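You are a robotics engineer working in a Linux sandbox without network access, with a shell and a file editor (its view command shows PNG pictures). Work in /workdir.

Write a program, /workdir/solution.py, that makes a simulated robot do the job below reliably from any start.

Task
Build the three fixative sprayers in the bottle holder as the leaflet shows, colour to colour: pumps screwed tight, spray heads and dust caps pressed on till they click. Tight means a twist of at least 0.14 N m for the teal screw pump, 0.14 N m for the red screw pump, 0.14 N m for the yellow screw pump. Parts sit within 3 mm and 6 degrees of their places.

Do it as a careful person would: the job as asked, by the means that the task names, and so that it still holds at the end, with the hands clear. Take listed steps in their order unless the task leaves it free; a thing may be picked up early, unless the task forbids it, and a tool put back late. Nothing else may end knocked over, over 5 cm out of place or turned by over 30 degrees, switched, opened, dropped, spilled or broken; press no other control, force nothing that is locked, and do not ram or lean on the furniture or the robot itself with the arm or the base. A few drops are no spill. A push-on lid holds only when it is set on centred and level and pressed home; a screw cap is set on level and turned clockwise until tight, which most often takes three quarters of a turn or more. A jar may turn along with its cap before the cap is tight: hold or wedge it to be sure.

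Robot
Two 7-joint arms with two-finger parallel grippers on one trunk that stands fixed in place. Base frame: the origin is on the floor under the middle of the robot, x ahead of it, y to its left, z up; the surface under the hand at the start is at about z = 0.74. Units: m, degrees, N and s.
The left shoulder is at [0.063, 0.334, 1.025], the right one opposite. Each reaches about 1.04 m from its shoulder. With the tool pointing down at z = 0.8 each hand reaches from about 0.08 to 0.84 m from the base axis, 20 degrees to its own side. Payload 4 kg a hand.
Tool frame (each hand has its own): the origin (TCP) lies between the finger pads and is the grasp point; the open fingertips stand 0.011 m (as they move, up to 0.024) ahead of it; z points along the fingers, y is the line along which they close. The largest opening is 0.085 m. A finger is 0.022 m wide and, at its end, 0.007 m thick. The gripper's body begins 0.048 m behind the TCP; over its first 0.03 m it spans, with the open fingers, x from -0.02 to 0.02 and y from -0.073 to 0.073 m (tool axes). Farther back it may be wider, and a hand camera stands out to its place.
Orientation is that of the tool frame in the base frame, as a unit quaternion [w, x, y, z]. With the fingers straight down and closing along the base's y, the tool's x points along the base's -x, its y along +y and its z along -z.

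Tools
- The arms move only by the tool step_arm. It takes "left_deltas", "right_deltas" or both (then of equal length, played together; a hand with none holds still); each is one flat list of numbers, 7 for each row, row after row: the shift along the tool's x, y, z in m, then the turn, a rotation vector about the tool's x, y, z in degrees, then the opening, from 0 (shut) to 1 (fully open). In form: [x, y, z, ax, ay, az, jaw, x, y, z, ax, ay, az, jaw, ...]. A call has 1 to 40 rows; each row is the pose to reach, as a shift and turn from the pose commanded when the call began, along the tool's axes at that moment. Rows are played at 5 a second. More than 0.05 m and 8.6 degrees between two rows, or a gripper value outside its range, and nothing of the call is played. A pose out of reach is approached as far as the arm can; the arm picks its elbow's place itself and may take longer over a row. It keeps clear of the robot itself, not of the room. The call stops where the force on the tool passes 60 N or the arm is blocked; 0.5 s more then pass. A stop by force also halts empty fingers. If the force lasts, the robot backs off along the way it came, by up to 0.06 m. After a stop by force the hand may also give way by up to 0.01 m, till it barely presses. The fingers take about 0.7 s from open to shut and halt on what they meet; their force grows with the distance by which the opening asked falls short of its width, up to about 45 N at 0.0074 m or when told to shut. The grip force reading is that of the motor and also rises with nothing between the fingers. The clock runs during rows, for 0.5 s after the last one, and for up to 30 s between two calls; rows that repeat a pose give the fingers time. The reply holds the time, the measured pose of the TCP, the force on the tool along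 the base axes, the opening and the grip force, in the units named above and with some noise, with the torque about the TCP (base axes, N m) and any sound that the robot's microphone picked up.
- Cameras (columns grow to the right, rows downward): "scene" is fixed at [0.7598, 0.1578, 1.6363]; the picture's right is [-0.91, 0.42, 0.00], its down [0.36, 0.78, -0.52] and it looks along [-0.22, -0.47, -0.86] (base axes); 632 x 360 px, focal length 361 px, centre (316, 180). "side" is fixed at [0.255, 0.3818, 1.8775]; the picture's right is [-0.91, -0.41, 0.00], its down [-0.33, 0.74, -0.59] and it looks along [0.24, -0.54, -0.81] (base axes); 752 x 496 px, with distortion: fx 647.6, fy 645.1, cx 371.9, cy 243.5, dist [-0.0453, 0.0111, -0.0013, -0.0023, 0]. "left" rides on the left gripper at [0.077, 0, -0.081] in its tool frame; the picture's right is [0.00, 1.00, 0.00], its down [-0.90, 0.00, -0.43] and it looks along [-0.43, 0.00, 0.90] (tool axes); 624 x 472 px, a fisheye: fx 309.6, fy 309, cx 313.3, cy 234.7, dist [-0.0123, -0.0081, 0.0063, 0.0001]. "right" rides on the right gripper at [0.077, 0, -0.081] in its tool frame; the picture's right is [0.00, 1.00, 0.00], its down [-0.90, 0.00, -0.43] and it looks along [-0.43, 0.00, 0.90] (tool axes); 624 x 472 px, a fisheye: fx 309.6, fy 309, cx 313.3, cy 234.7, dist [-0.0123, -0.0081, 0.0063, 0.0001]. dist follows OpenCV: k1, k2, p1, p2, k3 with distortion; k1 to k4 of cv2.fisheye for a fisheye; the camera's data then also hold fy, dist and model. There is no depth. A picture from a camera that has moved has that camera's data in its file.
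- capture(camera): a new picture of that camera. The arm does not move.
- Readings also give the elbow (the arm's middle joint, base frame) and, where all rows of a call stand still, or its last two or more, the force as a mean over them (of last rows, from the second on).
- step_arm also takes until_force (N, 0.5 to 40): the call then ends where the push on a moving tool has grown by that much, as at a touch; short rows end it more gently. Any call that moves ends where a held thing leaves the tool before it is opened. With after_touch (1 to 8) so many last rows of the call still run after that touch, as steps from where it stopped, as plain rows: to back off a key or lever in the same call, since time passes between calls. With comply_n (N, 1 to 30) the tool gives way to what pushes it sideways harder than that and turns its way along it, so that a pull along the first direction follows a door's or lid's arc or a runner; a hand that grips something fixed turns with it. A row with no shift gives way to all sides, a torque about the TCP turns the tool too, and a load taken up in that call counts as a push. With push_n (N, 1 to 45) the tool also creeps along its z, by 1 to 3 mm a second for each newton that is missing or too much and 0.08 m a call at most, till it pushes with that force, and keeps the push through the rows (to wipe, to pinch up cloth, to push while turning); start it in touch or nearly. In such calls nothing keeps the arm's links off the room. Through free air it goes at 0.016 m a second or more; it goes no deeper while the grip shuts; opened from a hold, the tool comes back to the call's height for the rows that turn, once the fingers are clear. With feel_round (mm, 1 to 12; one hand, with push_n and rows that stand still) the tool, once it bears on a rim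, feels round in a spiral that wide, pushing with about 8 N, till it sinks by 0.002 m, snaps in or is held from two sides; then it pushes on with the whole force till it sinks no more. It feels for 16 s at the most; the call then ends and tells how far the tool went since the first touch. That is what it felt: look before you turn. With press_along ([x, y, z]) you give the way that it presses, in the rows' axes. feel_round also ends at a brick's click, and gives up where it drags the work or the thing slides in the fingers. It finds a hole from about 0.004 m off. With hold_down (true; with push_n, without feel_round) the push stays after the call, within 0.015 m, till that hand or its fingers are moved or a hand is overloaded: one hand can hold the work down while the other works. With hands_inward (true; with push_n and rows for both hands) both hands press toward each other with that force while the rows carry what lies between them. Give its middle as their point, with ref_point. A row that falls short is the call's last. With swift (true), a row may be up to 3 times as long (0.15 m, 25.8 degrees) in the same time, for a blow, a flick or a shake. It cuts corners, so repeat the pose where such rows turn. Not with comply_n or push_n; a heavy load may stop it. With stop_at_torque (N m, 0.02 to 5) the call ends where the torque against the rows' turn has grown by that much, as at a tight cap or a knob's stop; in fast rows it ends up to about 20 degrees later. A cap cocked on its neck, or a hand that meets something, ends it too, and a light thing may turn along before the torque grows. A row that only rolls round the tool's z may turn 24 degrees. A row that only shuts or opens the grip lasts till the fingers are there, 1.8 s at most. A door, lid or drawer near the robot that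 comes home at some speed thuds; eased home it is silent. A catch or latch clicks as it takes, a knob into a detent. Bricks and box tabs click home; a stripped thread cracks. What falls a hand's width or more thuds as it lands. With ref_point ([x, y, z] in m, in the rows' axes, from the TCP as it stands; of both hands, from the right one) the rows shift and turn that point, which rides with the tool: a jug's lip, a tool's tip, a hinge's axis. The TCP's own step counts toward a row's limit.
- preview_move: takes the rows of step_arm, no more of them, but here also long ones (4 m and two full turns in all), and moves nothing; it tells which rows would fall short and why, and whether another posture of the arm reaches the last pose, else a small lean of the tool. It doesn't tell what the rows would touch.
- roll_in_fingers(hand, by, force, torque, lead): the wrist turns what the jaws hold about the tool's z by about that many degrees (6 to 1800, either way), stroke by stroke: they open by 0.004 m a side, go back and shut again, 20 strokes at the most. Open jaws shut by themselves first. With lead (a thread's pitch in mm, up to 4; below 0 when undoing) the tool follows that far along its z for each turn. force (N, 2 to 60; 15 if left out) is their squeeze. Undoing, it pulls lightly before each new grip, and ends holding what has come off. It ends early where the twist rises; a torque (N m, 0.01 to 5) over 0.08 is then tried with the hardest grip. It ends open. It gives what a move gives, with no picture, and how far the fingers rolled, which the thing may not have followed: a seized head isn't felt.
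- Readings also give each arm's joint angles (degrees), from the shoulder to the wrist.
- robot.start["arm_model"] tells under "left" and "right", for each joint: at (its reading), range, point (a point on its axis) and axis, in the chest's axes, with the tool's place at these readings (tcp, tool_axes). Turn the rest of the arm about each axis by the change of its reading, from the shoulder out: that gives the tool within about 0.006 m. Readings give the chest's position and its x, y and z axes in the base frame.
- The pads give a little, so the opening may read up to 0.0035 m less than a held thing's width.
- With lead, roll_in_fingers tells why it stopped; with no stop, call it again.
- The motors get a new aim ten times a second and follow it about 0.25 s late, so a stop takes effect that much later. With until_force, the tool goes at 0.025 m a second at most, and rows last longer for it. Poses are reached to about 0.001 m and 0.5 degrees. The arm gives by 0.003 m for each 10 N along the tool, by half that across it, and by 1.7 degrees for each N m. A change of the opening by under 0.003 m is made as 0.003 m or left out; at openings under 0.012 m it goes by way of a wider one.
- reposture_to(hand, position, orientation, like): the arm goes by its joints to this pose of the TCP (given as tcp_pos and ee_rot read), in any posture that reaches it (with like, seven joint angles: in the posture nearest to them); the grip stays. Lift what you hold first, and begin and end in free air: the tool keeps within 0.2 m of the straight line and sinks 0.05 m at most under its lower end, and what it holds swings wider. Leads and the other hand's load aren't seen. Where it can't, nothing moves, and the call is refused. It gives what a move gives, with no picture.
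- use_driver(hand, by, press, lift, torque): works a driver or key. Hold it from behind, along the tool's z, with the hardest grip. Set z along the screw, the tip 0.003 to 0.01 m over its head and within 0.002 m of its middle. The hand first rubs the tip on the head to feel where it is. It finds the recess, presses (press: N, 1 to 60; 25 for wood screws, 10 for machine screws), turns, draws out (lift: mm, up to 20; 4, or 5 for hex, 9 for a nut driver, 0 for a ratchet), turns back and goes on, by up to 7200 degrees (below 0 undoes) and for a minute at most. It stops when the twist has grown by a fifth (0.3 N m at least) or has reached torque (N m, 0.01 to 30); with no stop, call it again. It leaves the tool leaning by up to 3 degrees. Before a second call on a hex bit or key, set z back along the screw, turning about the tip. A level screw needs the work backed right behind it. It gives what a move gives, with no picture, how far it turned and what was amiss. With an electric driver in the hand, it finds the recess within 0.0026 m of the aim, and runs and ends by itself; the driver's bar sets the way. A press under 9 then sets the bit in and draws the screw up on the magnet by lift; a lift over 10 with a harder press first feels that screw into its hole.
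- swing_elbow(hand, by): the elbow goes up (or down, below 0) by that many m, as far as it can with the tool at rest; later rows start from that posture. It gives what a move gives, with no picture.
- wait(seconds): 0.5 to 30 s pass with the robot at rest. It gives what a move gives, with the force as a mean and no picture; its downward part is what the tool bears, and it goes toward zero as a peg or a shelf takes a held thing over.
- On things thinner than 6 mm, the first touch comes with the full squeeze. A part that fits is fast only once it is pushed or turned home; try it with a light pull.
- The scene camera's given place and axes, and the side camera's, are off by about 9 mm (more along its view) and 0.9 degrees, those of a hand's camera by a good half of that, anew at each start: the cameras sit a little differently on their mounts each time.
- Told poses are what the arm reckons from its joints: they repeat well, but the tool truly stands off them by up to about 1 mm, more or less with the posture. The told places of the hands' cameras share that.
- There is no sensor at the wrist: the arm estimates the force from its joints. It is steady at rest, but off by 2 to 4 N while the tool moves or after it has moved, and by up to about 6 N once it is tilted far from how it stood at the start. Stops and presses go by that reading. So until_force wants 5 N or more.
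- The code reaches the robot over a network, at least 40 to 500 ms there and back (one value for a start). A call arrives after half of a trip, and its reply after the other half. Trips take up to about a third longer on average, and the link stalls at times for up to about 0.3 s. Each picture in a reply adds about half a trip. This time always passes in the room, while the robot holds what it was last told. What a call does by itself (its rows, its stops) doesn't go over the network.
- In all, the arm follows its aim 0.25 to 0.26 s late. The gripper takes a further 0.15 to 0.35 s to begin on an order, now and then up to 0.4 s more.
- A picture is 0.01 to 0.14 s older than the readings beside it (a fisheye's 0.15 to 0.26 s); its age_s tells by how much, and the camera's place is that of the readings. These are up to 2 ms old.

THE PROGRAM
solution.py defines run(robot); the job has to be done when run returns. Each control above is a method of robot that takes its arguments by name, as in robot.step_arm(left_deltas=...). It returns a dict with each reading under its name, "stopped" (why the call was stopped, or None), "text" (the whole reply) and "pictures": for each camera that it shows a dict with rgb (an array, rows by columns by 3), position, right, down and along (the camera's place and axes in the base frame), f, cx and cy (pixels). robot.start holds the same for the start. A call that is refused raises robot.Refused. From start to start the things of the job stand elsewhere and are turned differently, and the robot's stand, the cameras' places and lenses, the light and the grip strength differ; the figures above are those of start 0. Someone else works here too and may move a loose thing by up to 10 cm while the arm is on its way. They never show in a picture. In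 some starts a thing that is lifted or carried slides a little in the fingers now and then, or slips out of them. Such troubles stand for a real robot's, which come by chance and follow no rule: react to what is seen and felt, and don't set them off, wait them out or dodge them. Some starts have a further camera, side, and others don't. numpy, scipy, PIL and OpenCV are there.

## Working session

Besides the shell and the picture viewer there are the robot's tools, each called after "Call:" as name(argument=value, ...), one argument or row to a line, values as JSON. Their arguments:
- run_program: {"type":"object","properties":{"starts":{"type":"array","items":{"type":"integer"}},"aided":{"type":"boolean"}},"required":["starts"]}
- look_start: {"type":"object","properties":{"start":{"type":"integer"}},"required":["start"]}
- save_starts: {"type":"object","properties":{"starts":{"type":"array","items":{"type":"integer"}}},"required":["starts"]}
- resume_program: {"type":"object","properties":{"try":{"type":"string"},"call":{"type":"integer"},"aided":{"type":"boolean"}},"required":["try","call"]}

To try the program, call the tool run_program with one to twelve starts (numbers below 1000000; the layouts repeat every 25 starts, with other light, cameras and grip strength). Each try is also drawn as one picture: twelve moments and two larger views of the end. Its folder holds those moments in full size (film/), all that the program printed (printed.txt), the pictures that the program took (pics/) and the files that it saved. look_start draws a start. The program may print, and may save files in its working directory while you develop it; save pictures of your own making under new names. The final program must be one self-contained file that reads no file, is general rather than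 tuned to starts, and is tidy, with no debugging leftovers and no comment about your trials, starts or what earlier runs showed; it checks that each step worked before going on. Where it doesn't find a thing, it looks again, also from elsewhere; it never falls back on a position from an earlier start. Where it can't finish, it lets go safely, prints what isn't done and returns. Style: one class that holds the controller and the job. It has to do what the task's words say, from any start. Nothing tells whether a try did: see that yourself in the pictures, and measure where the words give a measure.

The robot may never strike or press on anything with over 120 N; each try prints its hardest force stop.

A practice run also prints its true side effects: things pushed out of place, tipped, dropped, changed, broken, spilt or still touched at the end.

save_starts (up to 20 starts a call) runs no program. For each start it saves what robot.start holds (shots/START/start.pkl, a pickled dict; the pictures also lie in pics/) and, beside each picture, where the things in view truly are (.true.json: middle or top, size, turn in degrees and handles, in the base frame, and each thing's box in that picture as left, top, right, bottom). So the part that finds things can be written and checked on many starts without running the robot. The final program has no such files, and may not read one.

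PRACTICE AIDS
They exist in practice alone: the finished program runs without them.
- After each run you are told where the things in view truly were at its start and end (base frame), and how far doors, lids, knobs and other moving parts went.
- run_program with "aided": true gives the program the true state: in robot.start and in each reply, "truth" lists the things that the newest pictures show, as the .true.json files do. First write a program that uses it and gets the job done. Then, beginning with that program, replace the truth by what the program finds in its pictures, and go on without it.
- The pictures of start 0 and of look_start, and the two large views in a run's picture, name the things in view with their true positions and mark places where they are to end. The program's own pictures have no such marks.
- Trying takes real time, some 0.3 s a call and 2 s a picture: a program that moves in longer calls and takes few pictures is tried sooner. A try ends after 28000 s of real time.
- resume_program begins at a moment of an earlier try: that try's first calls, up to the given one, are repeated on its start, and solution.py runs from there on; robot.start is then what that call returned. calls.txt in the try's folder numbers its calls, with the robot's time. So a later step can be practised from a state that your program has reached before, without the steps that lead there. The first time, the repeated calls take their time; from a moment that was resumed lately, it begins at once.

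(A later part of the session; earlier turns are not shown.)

```bash
cd /workdir && cat src/g_job.py
```

```text
    # ------------------------------------------------------------------ looking round

    def look_from(self, place, turn):
        """A list with the picture from a pose; empty if the hand cannot go there."""
        pose = self.within_reach(place, turn, 0.0)
        roomy = self.clearance(*pose, FULL_OPENING, self.solids(), self.held) > 0.03
        self.opening = self.opening if self.held else FULL_OPENING
        return [self.look()] if roomy and self.joints(*pose)[1] > 5 and self.travel(*pose) else []

    def look_at(self, target, distance, yaw, tilt):
        turn = about(2, yaw) @ about(1, -tilt) @ DOWN
        return self.look_from(target - turn @ (CAMERA_IN_TOOL + distance * CAMERA_AIM), turn)

    def survey(self, shift=(0.0, 0.0, 0.0)):
        return [view for x, y, yaw, tilt in SURVEY
                for view in self.look_from(np.array([x, y, self.table + 0.28]) + shift,
                                           about(2, yaw) @ about(1, -tilt) @ DOWN)]

    def explore(self):
        """Finds the holder, calibrates the camera on it, and then finds everything else."""
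        views = self.survey()
        self.holder = self.find_holder(views)
        if self.holder is None:
            views += self.survey((-0.05, 0.1, 0.0))
            self.holder = self.find_holder(views)
        if self.holder is None:
            raise RuntimeError('the bottle holder was not found')
        for yaw, tilt in ((270, 20), (180, -25), (90, 20), (90, -35)):
            views += self.look_at(self.holder.centre, 0.3, yaw, tilt)
        self.calibrate(views)
        self.stand, self.leaflet = self.find_stand(views), self.find_leaflet(views)
        self.find_clutter(views)
        self.find_parts(views, [(kind, colour) for kind in PROFILES for colour in range(3)])
        places = np.array([thing.centre[:2] for thing in (self.holder, *self.parts.values())])
        self.region = places.min(axis=0) - 0.01, places.max(axis=0) + 0.01

    def search(self, key):
        """Looks for a part that is not where it was: round that place first, then over the whole table."""
        near, views = self.lost_at.get(key), []
        if near is not None:
            near = np.array([*near[:2], self.table + 0.02])
            for yaw, tilt in ((90, 5), (180, -20), (270, 5), (135, 25), (225, 25)):
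                views += self.look_at(near, 0.3, yaw, tilt)
            moved = [other for other, part in self.parts.items() if np.linalg.norm(part.centre - near) < 0.15
                     and self.match(part, self.views_of(part.centre, views, 4)) < LEAST_MATCH[part.kind]]
            self.find_parts(views, [key, *moved], toppled=True, margin=0.2)
            if key not in self.parts and np.linalg.norm((near - self.seat(*key).centre)[:2]) < 0.04:
                self.inspect(*key)
        for shift, margin in (((0.0, 0.0, 0.0), 0.1), ((-0.07, -0.12, -0.03), 0.0)):
            if key not in self.parts and not self.on_sprayer(*key):
                views += self.survey(shift)
                loose = [(kind, key[1]) for kind in PROFILES if not self.on_sprayer(kind, key[1])]
                self.find_parts(views, loose, toppled=True, margin=margin)
        return key in self.parts

    def lose(self, key, place):
        """Forgets where a part is, and notes where to look for it."""
        self.parts.pop(key, None)
        self.lost_at[key] = place

    # ------------------------------------------------------------------ taking and putting down

    def confirm(self, part, view):
        """A loose part's pose from a fresh picture, or None if it is no longer there."""
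        seen = copy(part)
        sway = (0.01, 0.01, 0.01) if abs(part.axes[2, 2]) > 0.99 else (2, 2, 6)
        self.fit(seen, [view], (0.004, 0.004, 0.0003, *sway), reaches=(12, 6, 3, 2))
        return seen if seen.match > 0.8 * LEAST_MATCH[part.kind] else None

    def take(self, key, grasp):
        """Goes to a part, checks its place, grips it and lifts it. True if it is in the hand."""
        part = self.parts[key]
        self.opening = grasp.opening
        if not self.travel(grasp.place - self.standoff(part) * grasp.turn[:, 2], grasp.turn):
            self.misses.append((key, grasp.turn))
            return False
        view = self.look()
        seen = self.confirm(part, view)
        if seen is None:
            self.refuted.append(part)
            self.lose(key, part.centre)
            return False
        self.parts[key], change = seen, seen.axes @ part.axes.T
        place, turn = seen.centre + change @ (grasp.place - part.centre), change @ grasp.turn
        if np.linalg.norm(place - grasp.place) > max(0.003, 0.5 * grasp.gap):
            return False
        if self.ease_to(place, turn):
            self.grip(grasp.width - (0.0055 if grasp.width > 0.03 else 0.008))
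            if abs(self.width() - grasp.width) < 0.0025:
                self.held = self.in_tool(seen, *self.pose())
                self.held.centre[1], self.held.width = 0.0, self.width()
                self.held.axes = frame_along(unit(self.held.axes[:, 2] * [1, 0, 1]))
                self.lose(key, seen.centre)
                self.move(self.pose()[0] + 0.006 * UP, stride=0.003)
                self.back_away()
                return self.still_held()
            self.grip(grasp.opening)
        self.move(place - self.standoff(part) * turn[:, 2], turn)
        self.misses.append((key, turn))
        self.lose(key, seen.centre)
        return False

    def still_held(self):
        """Whether the part is still between the fingers; if not, it is noted as lost below the hand."""
        if self.held and ('left the tool' in self.state['text'] or abs(self.width() - self.held.width) > 0.003):
            self.lose((self.held.kind, self.held.colour), self.pose()[0])
            self.held = None
        return self.held is not None

    def measure_hold(self, view):
        """Checks how the held part sits in the fingers, and hides it in the picture. False if that is unsure."""
        place, turn = self.pose()
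        seen, close = self.carried(self.held, place, turn), copy(view)
        close.free = view.lit
        seen.profile = [(*piece[:3], PALE if piece[3] == WHITE else OWN) for piece in seen.profile]
        self.fit(seen, [close], SLIDES[seen.kind], turn, reaches=(14, 8, 4, 2))
        centres, radii = self.part_spheres(seen)
        self.cover(view, centres, 1.3 * radii + 0.001)
        seen = self.in_tool(seen, place, turn)
        shift = np.linalg.norm(seen.centre - self.held.centre)
        if seen.match < 0.4 or (seen.kind in ('head', 'cap') and shift > 0.003):
            return False
        self.held.centre, self.held.axes = seen.centre, seen.axes
        return True

    def pose_for(self, target, turn):
        """The pose nearest to a turn of the hand that has the held part at a target."""
        axis, wanted = turn @ self.held.axes[:, 2], target.axes[:, 2]
        turn = Rotation.from_rotvec(unit(np.cross(axis, wanted)) * angle_between(axis, wanted),
                                    degrees=True).as_matrix() @ turn
        return target.centre - turn @ self.held.centre, turn

    def release(self, opening):
        """Opens the fingers and draws them back along their own line."""
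        standoff, self.held = self.standoff(self.held), None
        self.grip(opening)
        place, turn = self.pose()
        self.move(place - standoff * turn[:, 2], stride=0.012)

    def put_down(self):
        """Lays the held part on the open table."""
        for targets in self.rests(self.held):
            placing = self.best_placing(self.held, self.held.width, targets)
            if placing and self.travel(placing.place + 0.05 * UP, placing.turn):
                self.move(placing.place - 0.003 * UP, placing.turn, stride=0.005, until_force=6)
                if self.still_held():
                    self.parts[self.held.kind, self.held.colour] = placing.target
                    self.release(placing.opening)
            if not self.still_held():
                return
        self.let_go()

    def let_go(self):
        """Lowers the held part onto whatever is below it, and only then opens the fingers."""
        key, (place, turn) = (self.held.kind, self.held.colour), self.pose()
        self.move(np.array([*place[:2], self.table + 0.02]), turn, stride=0.005, until_force=6)
        self.lose(key, self.pose()[0])
        self.release(self.held.width + 0.012)

    def make_room(self, part):
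        """Carries the nearest loose neighbour of a part that cannot be gripped to the open table."""
        gaps = {key: self.distance(self.part_spheres(other)[0], self.part_solids(part)).min()
                for key, other in self.parts.items() if other is not part}
        for key in sorted(gaps, key=gaps.get):
            grasp = gaps[key] < 0.08 and self.plan(self.parts[key], to_sprayer=False)
            if grasp:
                if self.take(key, grasp):
                    self.put_down()
                return
        self.lose((part.kind, part.colour), part.centre)

    # ------------------------------------------------------------------ building

    def see_sprayer(self, views, kind, colour, raised=0.0):
        """Fits a sprayer, built up to a part of the given kind, to pictures."""
        return self.fit(self.sprayer(kind, colour, raised), views, (0.0015, 0.0015, 0.0002, 0.01, 0.01, 0.01),
                        reaches=(8, 4, 2))

    def on_sprayer(self, kind, colour):
        return colour in self.sprayers and ORDER.index(self.sprayers[colour].kind) >= ORDER.index(kind)

    def inspect(self, kind, colour):
        """Looks at a sprayer from the side and notes whether a part is on it. True if that part is home."""
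        below = ORDER[max(0, ORDER.index(kind) - 1)]
        states = [(kind, 0.0), (kind, max(0.004, TOUCH[kind])), (below, 0.0)]
        views, state, match = [], None, 0.0
        for yaw in (300, 60, 270, 90):
            views += self.look_at(self.seat(kind, colour).centre * [1, 1, 0] + (self.table + 0.13) * UP, 0.2, yaw, 32)
            if views:
                match, state = max((self.see_sprayer(views, k, colour, raised).match, (k, raised)) for k, raised in states)
                if len(views) > 1 or (match > 0.65 and state[0] == kind):
                    break
        if state is None:
            return False
        if kind == 'bottle' and match < 0.45:
            self.sprayers.pop(colour, None)
        else:
            self.sprayers[colour] = self.sprayer(state[0], colour, state[1])
        if not self.on_sprayer(kind, colour):
            self.lost_at[kind, colour] = self.seat(kind, colour).centre
        return self.on_sprayer(kind, colour) and state[1] == 0

    def lower_in(self, place, turn, above):
        """Lowers a bottle or a pump onto its seat. Where it meets a rim, it tries again a little aside."""
        ahead, across = unit(np.cross(turn[:, 1], UP)), unit(turn[:, 1] * [1, 1, 0])

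        def lower(start, end):
            self.move(start, turn)
            self.move(end - 0.008 * UP, turn, stride=0.005, until_force=6)
            return self.pose()[0][2] - place[2] if self.still_held() else 0.0

        short = lower(above, place)
        for aside in (0.007 * ahead, -0.007 * ahead):
            if short > 0.03:
                self.move(np.array([*self.pose()[0][:2], above[2]]), turn)
                short = lower(above + aside, place)
        for aside in 0.002 * np.array([ahead, -ahead, across, -across, 1.8 * ahead, -1.8 * ahead]):
            if 0.0035 < short < 0.03:
                short = lower(place + aside + (short + 0.004) * UP, place + aside)
        return self.still_held() and short < 0.0035

    def press_on(self, place, turn, above):
        """Presses a head or a cap on, as hard as the fingers can hold it. False if it is stopped too high."""
        self.move(above, turn)
        self.clicked = False
        if not self.ease_to(place + 0.003 * UP, turn, 6):
            return False
        self.bear_down(28, until_click=True, lowest=place[2] - TOUCH[self.held.kind] - 0.003)
        self.ease_off()
        return self.still_held()

    def insert(self):
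        """Brings the held part into its sprayer and lets go of it there. True if it got there."""
        kind, colour = self.held.kind, self.held.colour
        placing = self.best_placing(self.held, self.held.width, [self.seat(kind, colour)])
        if placing is None or not self.travel(placing.place + HOVER[kind] * UP, placing.turn):
            return False
        view = self.look()
        if not self.measure_hold(view):
            return False
        if kind != 'bottle':
            below = self.see_sprayer([view], self.sprayers[colour].kind, colour)
            if below.match > 0.4:
                self.sprayers[colour] = below
        place, turn = self.pose_for(self.seat(kind, colour, TOUCH[kind]), placing.turn)
        above = place + (HOVER[kind] - 0.018) * UP
        if not (self.lower_in if kind in ('bottle', 'pump') else self.press_on)(place, turn, above):
            self.move(above + 0.015 * UP, turn, stride=0.01)
            return False
        self.sprayers[colour] = self.sprayer(kind, colour, TOUCH[kind])
        self.release(placing.opening)
        return True

    def stroke(self, force):
        """Turns the gripped pump by one stroke while pressing on it. Gives the twist that it took."""
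        twists = []
        self.bear_down(force)
        pieces, per_row = (6, 8) if force > 20 else (2, 24)
        for _ in range(pieces):
            if not self.roll(STROKE / pieces, per_row, push_n=force, stop_at_torque=MOST_TWIST):
                twists = [MOST_TWIST] if 'torque' in self.state['stopped'] else [0.0]
                break
            twists.append(self.twist())
        self.ease_off()
        return np.mean(twists[-4:])

    def screw(self, colour):
        """Runs a pump down its thread and tightens it. Pressing on it keeps the bottle from turning along."""
        home = self.seat('bottle', colour).centre
        home[2] = self.seat('pump', colour).centre[2] + COLLAR_TOP + self.finger_reach(STEP_WIDTH) + 0.001
        wound = about(2, STROKE / 2 - self.joints(home, about(2, 180) @ DOWN)[0][6] + 180) @ DOWN
        self.opening, rest, idle, hard, tight = STEP_WIDTH + 0.016, TOUCH['pump'], [], False, False
        if not self.travel(home + 0.04 * UP, wound):
            return False
        for count in range(9):
            self.ease_to(home + rest * UP, wound)
            self.grip(STEP_WIDTH - 0.008)
            if abs(self.width() - STEP_WIDTH) > 0.003:
                break
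            idle.append(self.twist())
            top = self.pose()[0]
            twist = self.stroke(40 if hard else 12)
            sunk = top[2] - self.pose()[0][2]
            rest = max(0.0, rest - sunk)
            self.grip(STEP_WIDTH + 0.016)
            idle.append(self.twist())
            tight = hard and twist - np.mean(idle) > 1.3 * TIGHT and self.pose()[0][2] < home[2] + 0.002
            if tight:
                break
            hard |= count >= 4 or (count >= 2 and sunk < 0.001)
            self.move(home + (rest + 0.005) * UP)
            self.unwind(wound)
            idle.append(self.twist())
        self.grip(STEP_WIDTH + 0.016)
        self.move(home + 0.05 * UP)
        return tight

    def unwind(self, wound):
        """Rolls the open hand back, against the clock, to a turn."""
        change = wound.T @ self.pose()[1]
        angle = (np.degrees(np.arctan2(change[1, 0], change[0, 0])) + 20) % 360 - 20
        self.roll(-angle / 2)
        self.roll(-angle / 2)

    def press_from_above(self, kind, colour):
        """Presses a head or a cap home with the shut fingertips. True if it clicked."""
        seat = self.seat(kind, colour)
        home = seat.centre + (seat.profile[-1][1] + self.finger_reach(0.0)) * UP
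        turn, self.opening, self.clicked = about(2, 180) @ DOWN, 0.0, False
        if self.travel(home + 0.04 * UP, turn):
            self.move(home + (TOUCH[kind] + 0.004) * UP, turn, stride=0.005, until_force=6)
            self.bear_down(48, until_click=True, lowest=home[2] - 0.004)
            self.ease_off()
            self.move(home + 0.04 * UP, turn)
        return self.clicked

    def fetch(self, key):
        """Finds a part and takes it to its sprayer, or else to a place where it is easier to grip."""
        if key not in self.parts and not self.search(key):
            return
        grasp = self.plan(self.parts[key])
        if grasp is None:
            self.make_room(self.parts[key])
        elif self.take(key, grasp) and not (grasp.direct and self.insert()) and self.still_held():
            self.put_down()

    def fit_part(self, kind, colour):
        """One try at getting a part into its sprayer. True when it is home and fast."""
        self.clicked = False
        if not self.on_sprayer(kind, colour):
            self.fetch((kind, colour))
        if not self.on_sprayer(kind, colour):
            return False
        if self.inspect(kind, colour) and (kind == 'bottle' or (kind != 'pump' and self.clicked)):
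            return True
        if kind == 'bottle' or not self.on_sprayer(kind, colour):
            return False
        fast = self.screw(colour) if kind == 'pump' else self.press_from_above(kind, colour)
        return self.inspect(kind, colour) and fast

    def build(self):
        """Follows the leaflet: all bottles, then the pumps, the spray heads and the dust caps."""
        self.park_other_arm()
        self.explore()
        for step, kind in enumerate(ORDER):
            for tries in (5, 5):
                for colour in range(3):
                    ready = step == 0 or (ORDER[step - 1], colour) in self.done
                    if ready and (kind, colour) not in self.done and any(self.fit_part(kind, colour) for _ in range(tries)):
                        self.done.add((kind, colour))

    def finish(self):
        """Empties the hand and takes it clear of the work."""
        if self.still_held():
            self.let_go()
        self.opening = FULL_OPENING
        self.travel(self.shoulder + [0.42, 0.0, 0.03], about(2, 180) @ DOWN)

    def run(self):
        for action in (self.build, self.finish):
            try:
                action()
            except (RuntimeError, self.robot.Refused) as error:
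                print('Stopped:', error)
        missing = [f'{COLOURS[colour]} {kind}' for kind in ORDER for colour in range(3) if (kind, colour) not in self.done]
        print('Not done: ' + ', '.join(missing) if missing else 'All three sprayers are built.')
```

```bash
cd /workdir && cat src/c_vision.py
```

```text
    # ------------------------------------------------------------------ pictures

    def look(self):
        """Takes a picture with the working hand's camera."""
        picture = self.robot.capture(camera='right')['pictures']['right']
        return self.make_view(picture, *self.pose(), self.width())

    def make_view(self, picture, place, turn, width):
        view = SimpleNamespace(
            told_origin=np.array(picture['position']),
            told_axes=np.array([picture['right'], picture['down'], picture['along']]),
            focal=np.array([picture['f'], picture['fy']]), middle=np.array([picture['cx'], picture['cy']]),
            lens=picture['dist'], rgb=cv2.GaussianBlur(picture['rgb'].astype(np.float32), (0, 0), 0.6))
        self.apply_mount(view)
        rows, columns = np.indices(view.rgb.shape[:2])
        view.free = view.lit = np.hypot(columns - view.middle[0], rows - view.middle[1]) < picture['f']
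        centres, radii = self.hand_spheres(width)
        ahead = centres[:, 2] > -0.095
        self.cover(view, place + centres[ahead] @ turn.T, radii[ahead] + 0.004)
        self.read_colours(view)
        return view

    def cover(self, view, centres, radii):
        """Marks the pixels that some spheres hide."""
        free = view.free.astype(np.uint8)
        sizes = view.focal[0] * radii / np.linalg.norm(centres - view.origin, axis=1)
        for pixel, size in zip(self.project(view, centres), sizes):
            cv2.circle(free, (int(pixel[0]), int(pixel[1])), int(size), 0, -1)
        view.free = free > 0

    def apply_mount(self, view):
        view.origin = view.told_origin + self.mount[:3] @ view.told_axes
        view.axes = Rotation.from_rotvec(self.mount[3:]).as_matrix().T @ view.told_axes

    def read_colours(self, view):
        """Turns a picture into evidence per surface; the wooden table gives the white balance."""
        log = np.log(view.rgb + 8)
        redness, blueness = log[..., 0] - log[..., 1], log[..., 2] - log[..., 1]
        if self.table_tint is None:
            table = view.free & (view.rgb[..., 1] > 50) & (redness - blueness > 0.1)
            self.table_tint = np.median(redness[table]), np.median(blueness[table])
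        redness, blueness = redness - self.table_tint[0], blueness - self.table_tint[1]
        off_wood = redness + 0.7 * blueness
        cool = ramp(-off_wood, 0.08, 0.25)
        neutral = ramp(np.abs(off_wood), 0.2, 0.1)
        view.evidence = np.stack([
            cool * ramp(blueness, -0.15, 0.0) * ramp(-redness, 0.15, 0.3),
            ramp(off_wood, 0.15, 0.4),
            cool * ramp(-blueness, 0.12, 0.3),
            neutral * ramp(blueness - redness, 0.06, 0.2) * ramp(view.rgb[..., 1], 35, 60),
            -log.mean(axis=-1),
            neutral * ramp(redness - blueness, 0.05, 0.25)], axis=-1).astype(np.float32)

    @staticmethod
    def project(view, points):
        local = (points - view.origin) @ view.axes.T
        radius = np.hypot(local[..., 0], local[..., 1]) + 1e-12
        angle = np.arctan2(radius, local[..., 2])
        bent = angle * np.polyval([*view.lens[3::-1], 1.0], np.minimum(angle, 1.3) ** 2)
        return local[..., :2] * (bent / radius)[..., None] * view.focal + view.middle

    @staticmethod
    def in_sight(view, pixels):
        """Which pixels lie in the picture and are not covered by the fingers."""
        height, width = view.free.shape
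        column, row = pixels[..., 0].astype(int), pixels[..., 1].astype(int)
        inside = (column > 2) & (column < width - 3) & (row > 2) & (row < height - 3)
        return inside & view.free[row.clip(0, height - 1), column.clip(0, width - 1)]

    @staticmethod
    def sample(image, pixels):
        return cv2.remap(image, pixels.astype(np.float32), None, cv2.INTER_LINEAR,
                         borderMode=cv2.BORDER_REPLICATE)

    def behind_leaflet(self, points, eye):
        if self.leaflet is None:
            return np.zeros(points.shape[:-1], bool)
        sheet = self.leaflet.axes @ about(1, LEAFLET_LEAN - 90)
        points, eye = (points - self.leaflet.centre) @ sheet, (eye - self.leaflet.centre) @ sheet
        crossing = eye[1] + (points[..., 1] - eye[1]) * eye[2] / np.maximum(eye[2] - points[..., 2], 1e-6)
        return (points[..., 2] < 0) & (np.abs(crossing) < LEAFLET_HALF_WIDTH)

    def plan_view(self, views, height):
        """The evidence of several pictures laid onto a level plane and averaged."""
        points = np.dstack([self.grid, np.full(self.grid.shape[:2], height)])
        total, count = 0.0, 0.0
        for view in views:
            pixels = self.project(view, points)
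            distance = np.linalg.norm(points - view.origin, axis=-1)
            seen = self.in_sight(view, pixels) & ~self.behind_leaflet(points, view.origin)
            weight = (seen * (0.3 / distance) ** 2).astype(np.float32)[..., None]
            total, count = total + weight * self.sample(view.evidence, pixels), count + weight
        return total / np.maximum(count, 0.3)

    # ------------------------------------------------------------------ outlines

    @staticmethod
    def ring(centre, radius, surface, count=24):
        """A level circle: points, tangents, outward directions and the surface inside."""
        out = about(2, np.arange(count) * 360 / count)[:, :, 0]
        return centre + radius * out, np.cross(UP, out), out, np.full(count, surface)

    @staticmethod
    def rectangle(centre, half, surface, spacing, axes=np.eye(3)):
        """The border of a rectangle in the plane of the first two axes, in the form of `ring`."""
        sides = []
        for across, along in ((0, 1), (1, 0)):
            count = max(2, int(2 * half[along] / spacing))
            steps = ((np.arange(count) + 0.5) / count * 2 - 1)[:, None] * half[along] * axes[:, along]
            for out in (axes[:, across], -axes[:, across]):
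                sides.append((centre + half[across] * out + 0.9 * steps, np.tile(axes[:, along], (count, 1)),
                              np.tile(out, (count, 1)), np.full(count, surface)))
        return tuple(np.concatenate(column) for column in zip(*sides))

    def fixture(self, kind, centre, yaw, slots=None):
        """The holder, the pump stand or the leaflet: its edges, and boxes that enclose it."""
        level = np.eye(3)
        if kind == 'holder':
            edges = []
            for y, colour in zip(SOCKET_PITCH * np.array([1, 0, -1]), slots):
                edges += [self.ring([0, y, 0], SOCKET_RADIUS, DARK, 40),
                          self.rectangle([LABEL_OFFSET, y, 0], LABEL_HALF, colour, 0.004)]
            boxes = [((0, 0, -0.015), (0.04, 0.13, 0.015), level), ((0, 0, -0.026), (0.01, 0.15, 0.004), level)]
        elif kind == 'stand':
            edges = [self.rectangle(np.zeros(3), RAIL_HALF, WOOD, 0.005)]
            edges += [self.ring([x, 0, 0], 0.006, DARK, 8) for x in (-0.055, 0, 0.055)]
            boxes = [((0, 0, -0.046), (*RAIL_HALF, 0.046), level), ((0, 0, -0.088), (0.085, 0.04, 0.004), level)]
        else:
            sheet = about(1, LEAFLET_LEAN - 90)
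            edges = [self.rectangle(0.148 * sheet[:, 0], (0.148, LEAFLET_HALF_WIDTH), WHITE, 0.008, sheet)]
            edges = [tuple(column[edges[0][0][:, 2] < 0.1] for column in edges[0])]
            boxes = [(sheet @ [0.148, 0, -0.03], (0.156, LEAFLET_HALF_WIDTH, 0.03), sheet),
                     ((0.15, 0, 0.08), (0.05, LEAFLET_HALF_WIDTH, 0.09), level)]
        return SimpleNamespace(kind=kind, centre=np.array(centre, float), axes=about(2, yaw), slots=slots,
                               edges=tuple(np.concatenate(column) for column in zip(*edges)), boxes=boxes)

    @staticmethod
    def part(kind, colour, centre, axis):
        return SimpleNamespace(kind=kind, colour=colour, profile=PROFILES[kind], centre=np.array(centre, float),
                               axes=frame_along(unit(axis)), match=0.0)

    def seat(self, kind, colour, raised=0.0):
        """A part as it sits in its sprayer, on what stands there already."""
        if kind == 'bottle' or colour not in self.sprayers:
            socket = SOCKET_PITCH * (1 - self.holder.slots.index(colour))
            place = self.holder.centre + socket * self.holder.axes[:, 1]
        else:
            place = self.sprayers[colour].centre
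        return self.part(kind, colour, [*place[:2], self.holder.centre[2] + SEAT[kind] + raised], UP)

    def sprayer(self, kind, colour, raised=0.0):
        """The outside of a sprayer whose topmost part is of the given kind."""
        top, profile = self.seat(kind, colour, raised), list(PROFILES['bottle'][1:])
        for upper in ORDER[1:ORDER.index(kind) + 1]:
            shift = SEAT[upper] - SEAT['bottle'] + raised * (upper == kind)
            pieces = [(low + shift, high + shift, radius, surface)
                      for low, high, radius, surface in PROFILES[upper] if high > 0]
            profile = [(low, min(high, pieces[0][0]), radius, surface)
                       for low, high, radius, surface in profile if low < pieces[0][0]] + pieces
        top.profile, top.centre[2] = profile, self.holder.centre[2] + SEAT['bottle'] + raised * (kind == 'bottle')
        return top

    def outline(self, thing, eye):
        """The edges of a thing that show from a place: points, tangents, outward directions, surfaces."""
        if thing.kind not in PROFILES:
            points, tangents, outward, surfaces = thing.edges
            return thing.centre + points @ thing.axes.T, tangents @ thing.axes.T, outward @ thing.axes.T, surfaces
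        axis = thing.axes[:, 2]
        height = (eye - thing.centre) @ axis
        aside = eye - thing.centre - height * axis + 1e-6 * thing.axes[:, 0]
        axes = np.column_stack([unit(aside), np.cross(axis, unit(aside)), axis])
        points, tangents, outward, surfaces = self.part_outline(thing, np.linalg.norm(aside), height)
        return (thing.centre + points @ axes.T, tangents @ axes.T, outward @ axes.T,
                np.where(surfaces == OWN, thing.colour, surfaces))

    def part_outline(self, part, aside, height):
        """A part's outline in its own frame, seen from (aside, 0, height)."""
        eye, profile, pieces = np.array([aside, 0, height]), part.profile, []
        for index, (low, high, radius, _) in enumerate(profile):
            limb = np.degrees(np.arccos(min(1.0, radius / aside)))
            count = int((high - low) * np.sin(np.arctan2(aside, abs(height))) / 0.0025 + 0.5) if limb > 0 else 0
            along = (low + (np.arange(count) + 0.5) / max(count, 1) * (high - low))[:, None] * UP
            for out in about(2, [limb, -limb])[:, :, 0]:
                pieces.append((radius * out + along, 0 * along + UP, 0 * along + out, index))
            turns = np.linspace(-177, 183, 8 if radius < 0.005 else 32, endpoint=False)
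            for end, sign in ((low, -1), (high, 1)):
                face_shows = sign * (height - end) > 0
                out = about(2, turns[(np.abs(turns) > limb) == face_shows])[:, :, 0]
                pieces.append((radius * out + end * UP, np.cross(UP, out), out + sign * UP, index))
        points, tangents, outward = (np.concatenate([piece[i] for piece in pieces]) for i in range(3))
        owner = np.concatenate([np.full(len(piece[0]), piece[3]) for piece in pieces])
        low, high, radius, surface = np.array(profile).T
        normal = unit(np.cross(tangents, points - eye))
        normal *= np.sign(np.sum(normal * outward, axis=1))[:, None]
        # An edge shows where the ray just inside it meets its own piece first, and the ray just
        # outside meets another surface or nothing.
        ray = (points + np.array([-0.0001, 0.0005])[:, None, None] * normal - eye)[:, :, None]
        ends = np.sort([(low - height) / (ray[..., 2] + 1e-9), (high - height) / (ray[..., 2] + 1e-9)], axis=0)
        nearest = np.clip(-aside * ray[..., 0] / (ray[..., 0] ** 2 + ray[..., 1] ** 2), *ends)
        hits = np.hypot(aside + nearest * ray[..., 0], nearest * ray[..., 1]) < radius
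        first = np.where(hits, np.abs(height - (low + high) / 2), np.inf).argmin(axis=-1)
        keep = (first[0] == owner) & ~(hits[1].any(axis=-1) & (surface[first[1]] == surface[owner]))
        edges = [(points[keep], tangents[keep], normal[keep], surface[owner][keep].astype(int))]
        if part.kind == 'bottle' and height - high[-1] > 0.5 * aside:
            edges.append(self.ring(high[-1] * UP, MOUTH_RADIUS, DARK, 32))
        return tuple(np.concatenate(column) for column in zip(*edges))

    def find_edges(self, view, thing, reach):
        """Searches the picture across each point of a thing's outline, up to `reach` pixels.

        Gives the points, how their pixels move across the edge per metre, the gaps to the edges
        found (pixels) and the contrast there (0 to 1).
        """
        points, tangents, outward, surfaces = self.outline(thing, view.origin)
        pixels = self.project(view, points[:, None] + 1e-4 * np.vstack([np.zeros(3), np.eye(3)]))
        seen = self.in_sight(view, pixels[:, 0])
        if seen.sum() < 4:
            return np.zeros((0, 3)), np.zeros((0, 3)), np.zeros(0), np.zeros(0)
        slope = (pixels[seen, 1:] - pixels[seen, :1]) / 1e-4
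        across = unit(np.einsum('nij,ni->nj', slope, tangents[seen]))[:, ::-1] * [1, -1]
        across *= np.sign(np.einsum('nij,ni,nj->n', slope, outward[seen], across))[:, None]
        offsets = np.arange(-reach - 2.5, reach + 2.6, 0.5)
        lines = pixels[seen, :1] + offsets[:, None] * across[:, None]
        rows = np.arange(len(lines))
        evidence, rgb = self.sample(view.evidence, lines)[rows, :, surfaces[seen]], self.sample(view.rgb, lines)
        step, change = (ndimage.correlate1d(values, np.array([1, 1, 1, 0, 0, 0, -1, -1, -1]) / 3, axis=1)[:, 4:-4]
                        for values in (evidence, np.log(rgb + 8)))
        step = np.where(surfaces[seen, None] == PALE, np.linalg.norm(change, axis=-1), step)
        slopes = np.linalg.norm(rgb[:, 2:] - rgb[:, :-2], axis=-1)[:, 3:-3]
        offsets = offsets[4:-4]
        strength = np.clip(step, 0, 0.5) * np.sqrt(slopes) * np.exp(-0.5 * (offsets / reach) ** 2)
        best = strength[:, 1:-1].argmax(axis=1) + 1
        best = np.clip(best + np.stack([slopes[rows, best + i] for i in (-1, 0, 1)]).argmax(axis=0) - 1,
                       1, len(offsets) - 2)
        before, peak, after = (slopes[rows, best + i] for i in (-1, 0, 1))
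        gaps = offsets[best] + 0.25 * np.clip((after - before) / np.maximum(2 * peak - before - after, 1e-6), -1, 1)
        return points[seen], np.einsum('nij,nj->ni', slope, across), gaps, ramp(step[rows, best], 0.05, 0.35)

    def fit(self, thing, views, spread, frame=np.eye(3), reaches=(6, 3, 2), mount_spread=None):
        """Moves a thing's model onto its edges in the pictures.

        `spread` is how far it may be off: three shifts (m) and three turns (degrees) in `frame`.
        With `mount_spread` the camera's place on the hand is corrected as well.
        """
        to_radians = np.array([1, 1, 1, *np.radians([1, 1, 1])])
        spread = np.concatenate([to_radians * six for six in (spread, mount_spread) if six])
        moved = np.zeros(len(spread))
        for reach in reaches:
            rows, gaps, contrasts = [], [], []
            for view in views:
                points, slope, gap, contrast = self.find_edges(view, thing, reach)
                columns = [slope @ frame, np.cross(points - thing.centre, slope) @ frame]
                if mount_spread:
                    columns += [-slope @ view.axes.T, -np.cross(points - view.origin, slope) @ view.axes.T]
                rows.append(np.hstack(columns) * spread)
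                gaps.append(gap)
                contrasts.append(contrast)
            rows, gaps, contrasts = np.vstack(rows), np.concatenate(gaps), np.concatenate(contrasts)
            step = np.zeros(len(spread))
            for scale in np.geomspace(reach, max(0.4, reach / 6), 6):
                weighted = rows.T * contrasts / (1 + ((gaps - rows @ step) / scale) ** 2)
                step = np.linalg.solve(weighted @ rows + np.eye(len(spread)), weighted @ gaps - moved)
            moved += step
            step = step * spread
            thing.centre = thing.centre + frame @ step[:3]
            thing.axes = Rotation.from_rotvec(frame @ step[3:6]).as_matrix() @ thing.axes
            if mount_spread:
                self.mount = self.mount + step[6:]
                for view in views:
                    self.apply_mount(view)
        thing.match = self.match(thing, views)
        return thing

    def match(self, thing, views, tolerance=1.3):
        """The share of a thing's outline that the pictures confirm; the poorer pictures count less."""
        shares, weights = [], []
        for view in views:
            points, _, gaps, contrast = self.find_edges(view, thing, 2 * tolerance)
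            if len(points) >= 16:
                shares.append(np.mean(contrast * ramp(np.abs(gaps), 1.5 * tolerance, 0.7 * tolerance)))
                weights.append(len(points) / np.linalg.norm(thing.centre - view.origin) ** 2)
        if not shares:
            return 0.0
        weights = np.array(weights) * (np.array(shares) + 0.15)
        return float(np.average(shares, weights=weights))

    # ------------------------------------------------------------------ finding things

    def match_patches(self, plan, patches, yaws):
        """The best place and yaw for a pattern of rectangles (surface, middle, half size, weight)."""
        reach = int(max(np.hypot(*(np.abs(middle) + half)) for _, middle, half, _ in patches) / self.cell) + 1
        offsets = self.cell * np.dstack(np.mgrid[-reach:reach + 1, -reach:reach + 1])
        best = (-np.inf, None, None)
        for yaw in yaws:
            local, kernels = offsets @ about(2, yaw)[:2, :2], {}
            for surface, middle, half, weight in patches:
                inside = ramp(np.abs(local - middle) - half, self.cell / 2, -self.cell / 2).prod(axis=-1)
                kernels[surface] = kernels.get(surface, 0) + weight * inside / inside.sum()
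            score = sum(cv2.filter2D(plan[..., surface], -1, kernel, borderType=cv2.BORDER_CONSTANT)
                        for surface, kernel in kernels.items())
            index = np.unravel_index(score.argmax(), score.shape)
            if score[index] > best[0]:
                best = (score[index], self.grid[index], yaw)
        return best

    def find_holder(self, views):
        """Finds the holder by its row of three coloured labels."""
        height = self.table + HOLDER_HEIGHT
        plan, options = self.plan_view(views, height), []
        for slots in permutations(range(3)):
            patches = [(colour, (LABEL_OFFSET + x, y), LABEL_HALF, weight)
                       for y, colour in zip(SOCKET_PITCH * np.array([1, 0, -1]), slots)
                       for x, weight in ((0, 1 / 3), (0.02, -1 / 6), (-0.025, -1 / 6))]
            options.append((*self.match_patches(plan, patches, range(-20, 21, 4)), slots))
        score, place, yaw, slots = max(options, key=lambda option: option[0])
        return self.fixture('holder', [*place, height], yaw, slots) if score > 0.2 else None

    def calibrate(self, views):
        """Fits the holder's place and the camera's mount together, and takes the table's height from it."""
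        self.fit(self.holder, views, (0.01, 0.01, 0.003, 0.01, 0.01, 3), reaches=(12, 8, 5, 3, 2, 2),
                 mount_spread=(0.006, 0.006, 0.006, 0.6, 0.6, 0.6))
        self.table = self.holder.centre[2] - HOLDER_HEIGHT

    def find_stand(self, views):
        height = self.table + STAND_HEIGHT
        patches = [(WOOD, (0, 0), RAIL_HALF, 1.0)]
        patches += [(WOOD, (0, y), (0.085, 0.01), -0.3) for y in (-0.034, 0.034)]
        patches += [(WOOD, (x, 0), (0.01, 0.022), -0.2) for x in (-0.097, 0.097)]
        plan, options = self.plan_view(views, height), []
        for _ in range(3):
            _, place, yaw = self.match_patches(plan, patches, range(-90, 90, 6))
            stand = self.fixture('stand', [*place, height], yaw)
            options.append(self.fit(stand, views, (0.01, 0.01, 0.001, 0.01, 0.01, 5), reaches=(8, 4, 2)))
            plan[np.linalg.norm(self.grid - place, axis=-1) < 0.08] = 0
        stand = max(options, key=lambda option: option.match)
        return stand if stand.match > 0.3 else None

    def find_leaflet(self, views):
        height = self.table + 0.006
        patches = [(WHITE, (0.02, 0), (0.02, LEAFLET_HALF_WIDTH), 1.0), (WHITE, (-0.02, 0), (0.02, 0.24), -1.0)]
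        patches += [(WHITE, (0.01, y), (0.01, 0.02), -0.15) for y in (-0.235, 0.235)]
        score, place, yaw = self.match_patches(self.plan_view(views, height), patches, range(-45, 46, 3))
        leaflet = self.fixture('leaflet', [*place, height], yaw)
        self.fit(leaflet, views, (0.01, 0.02, 0.001, 0.01, 0.01, 3), reaches=(10, 5, 2))
        return leaflet if score > 0.25 else None
```

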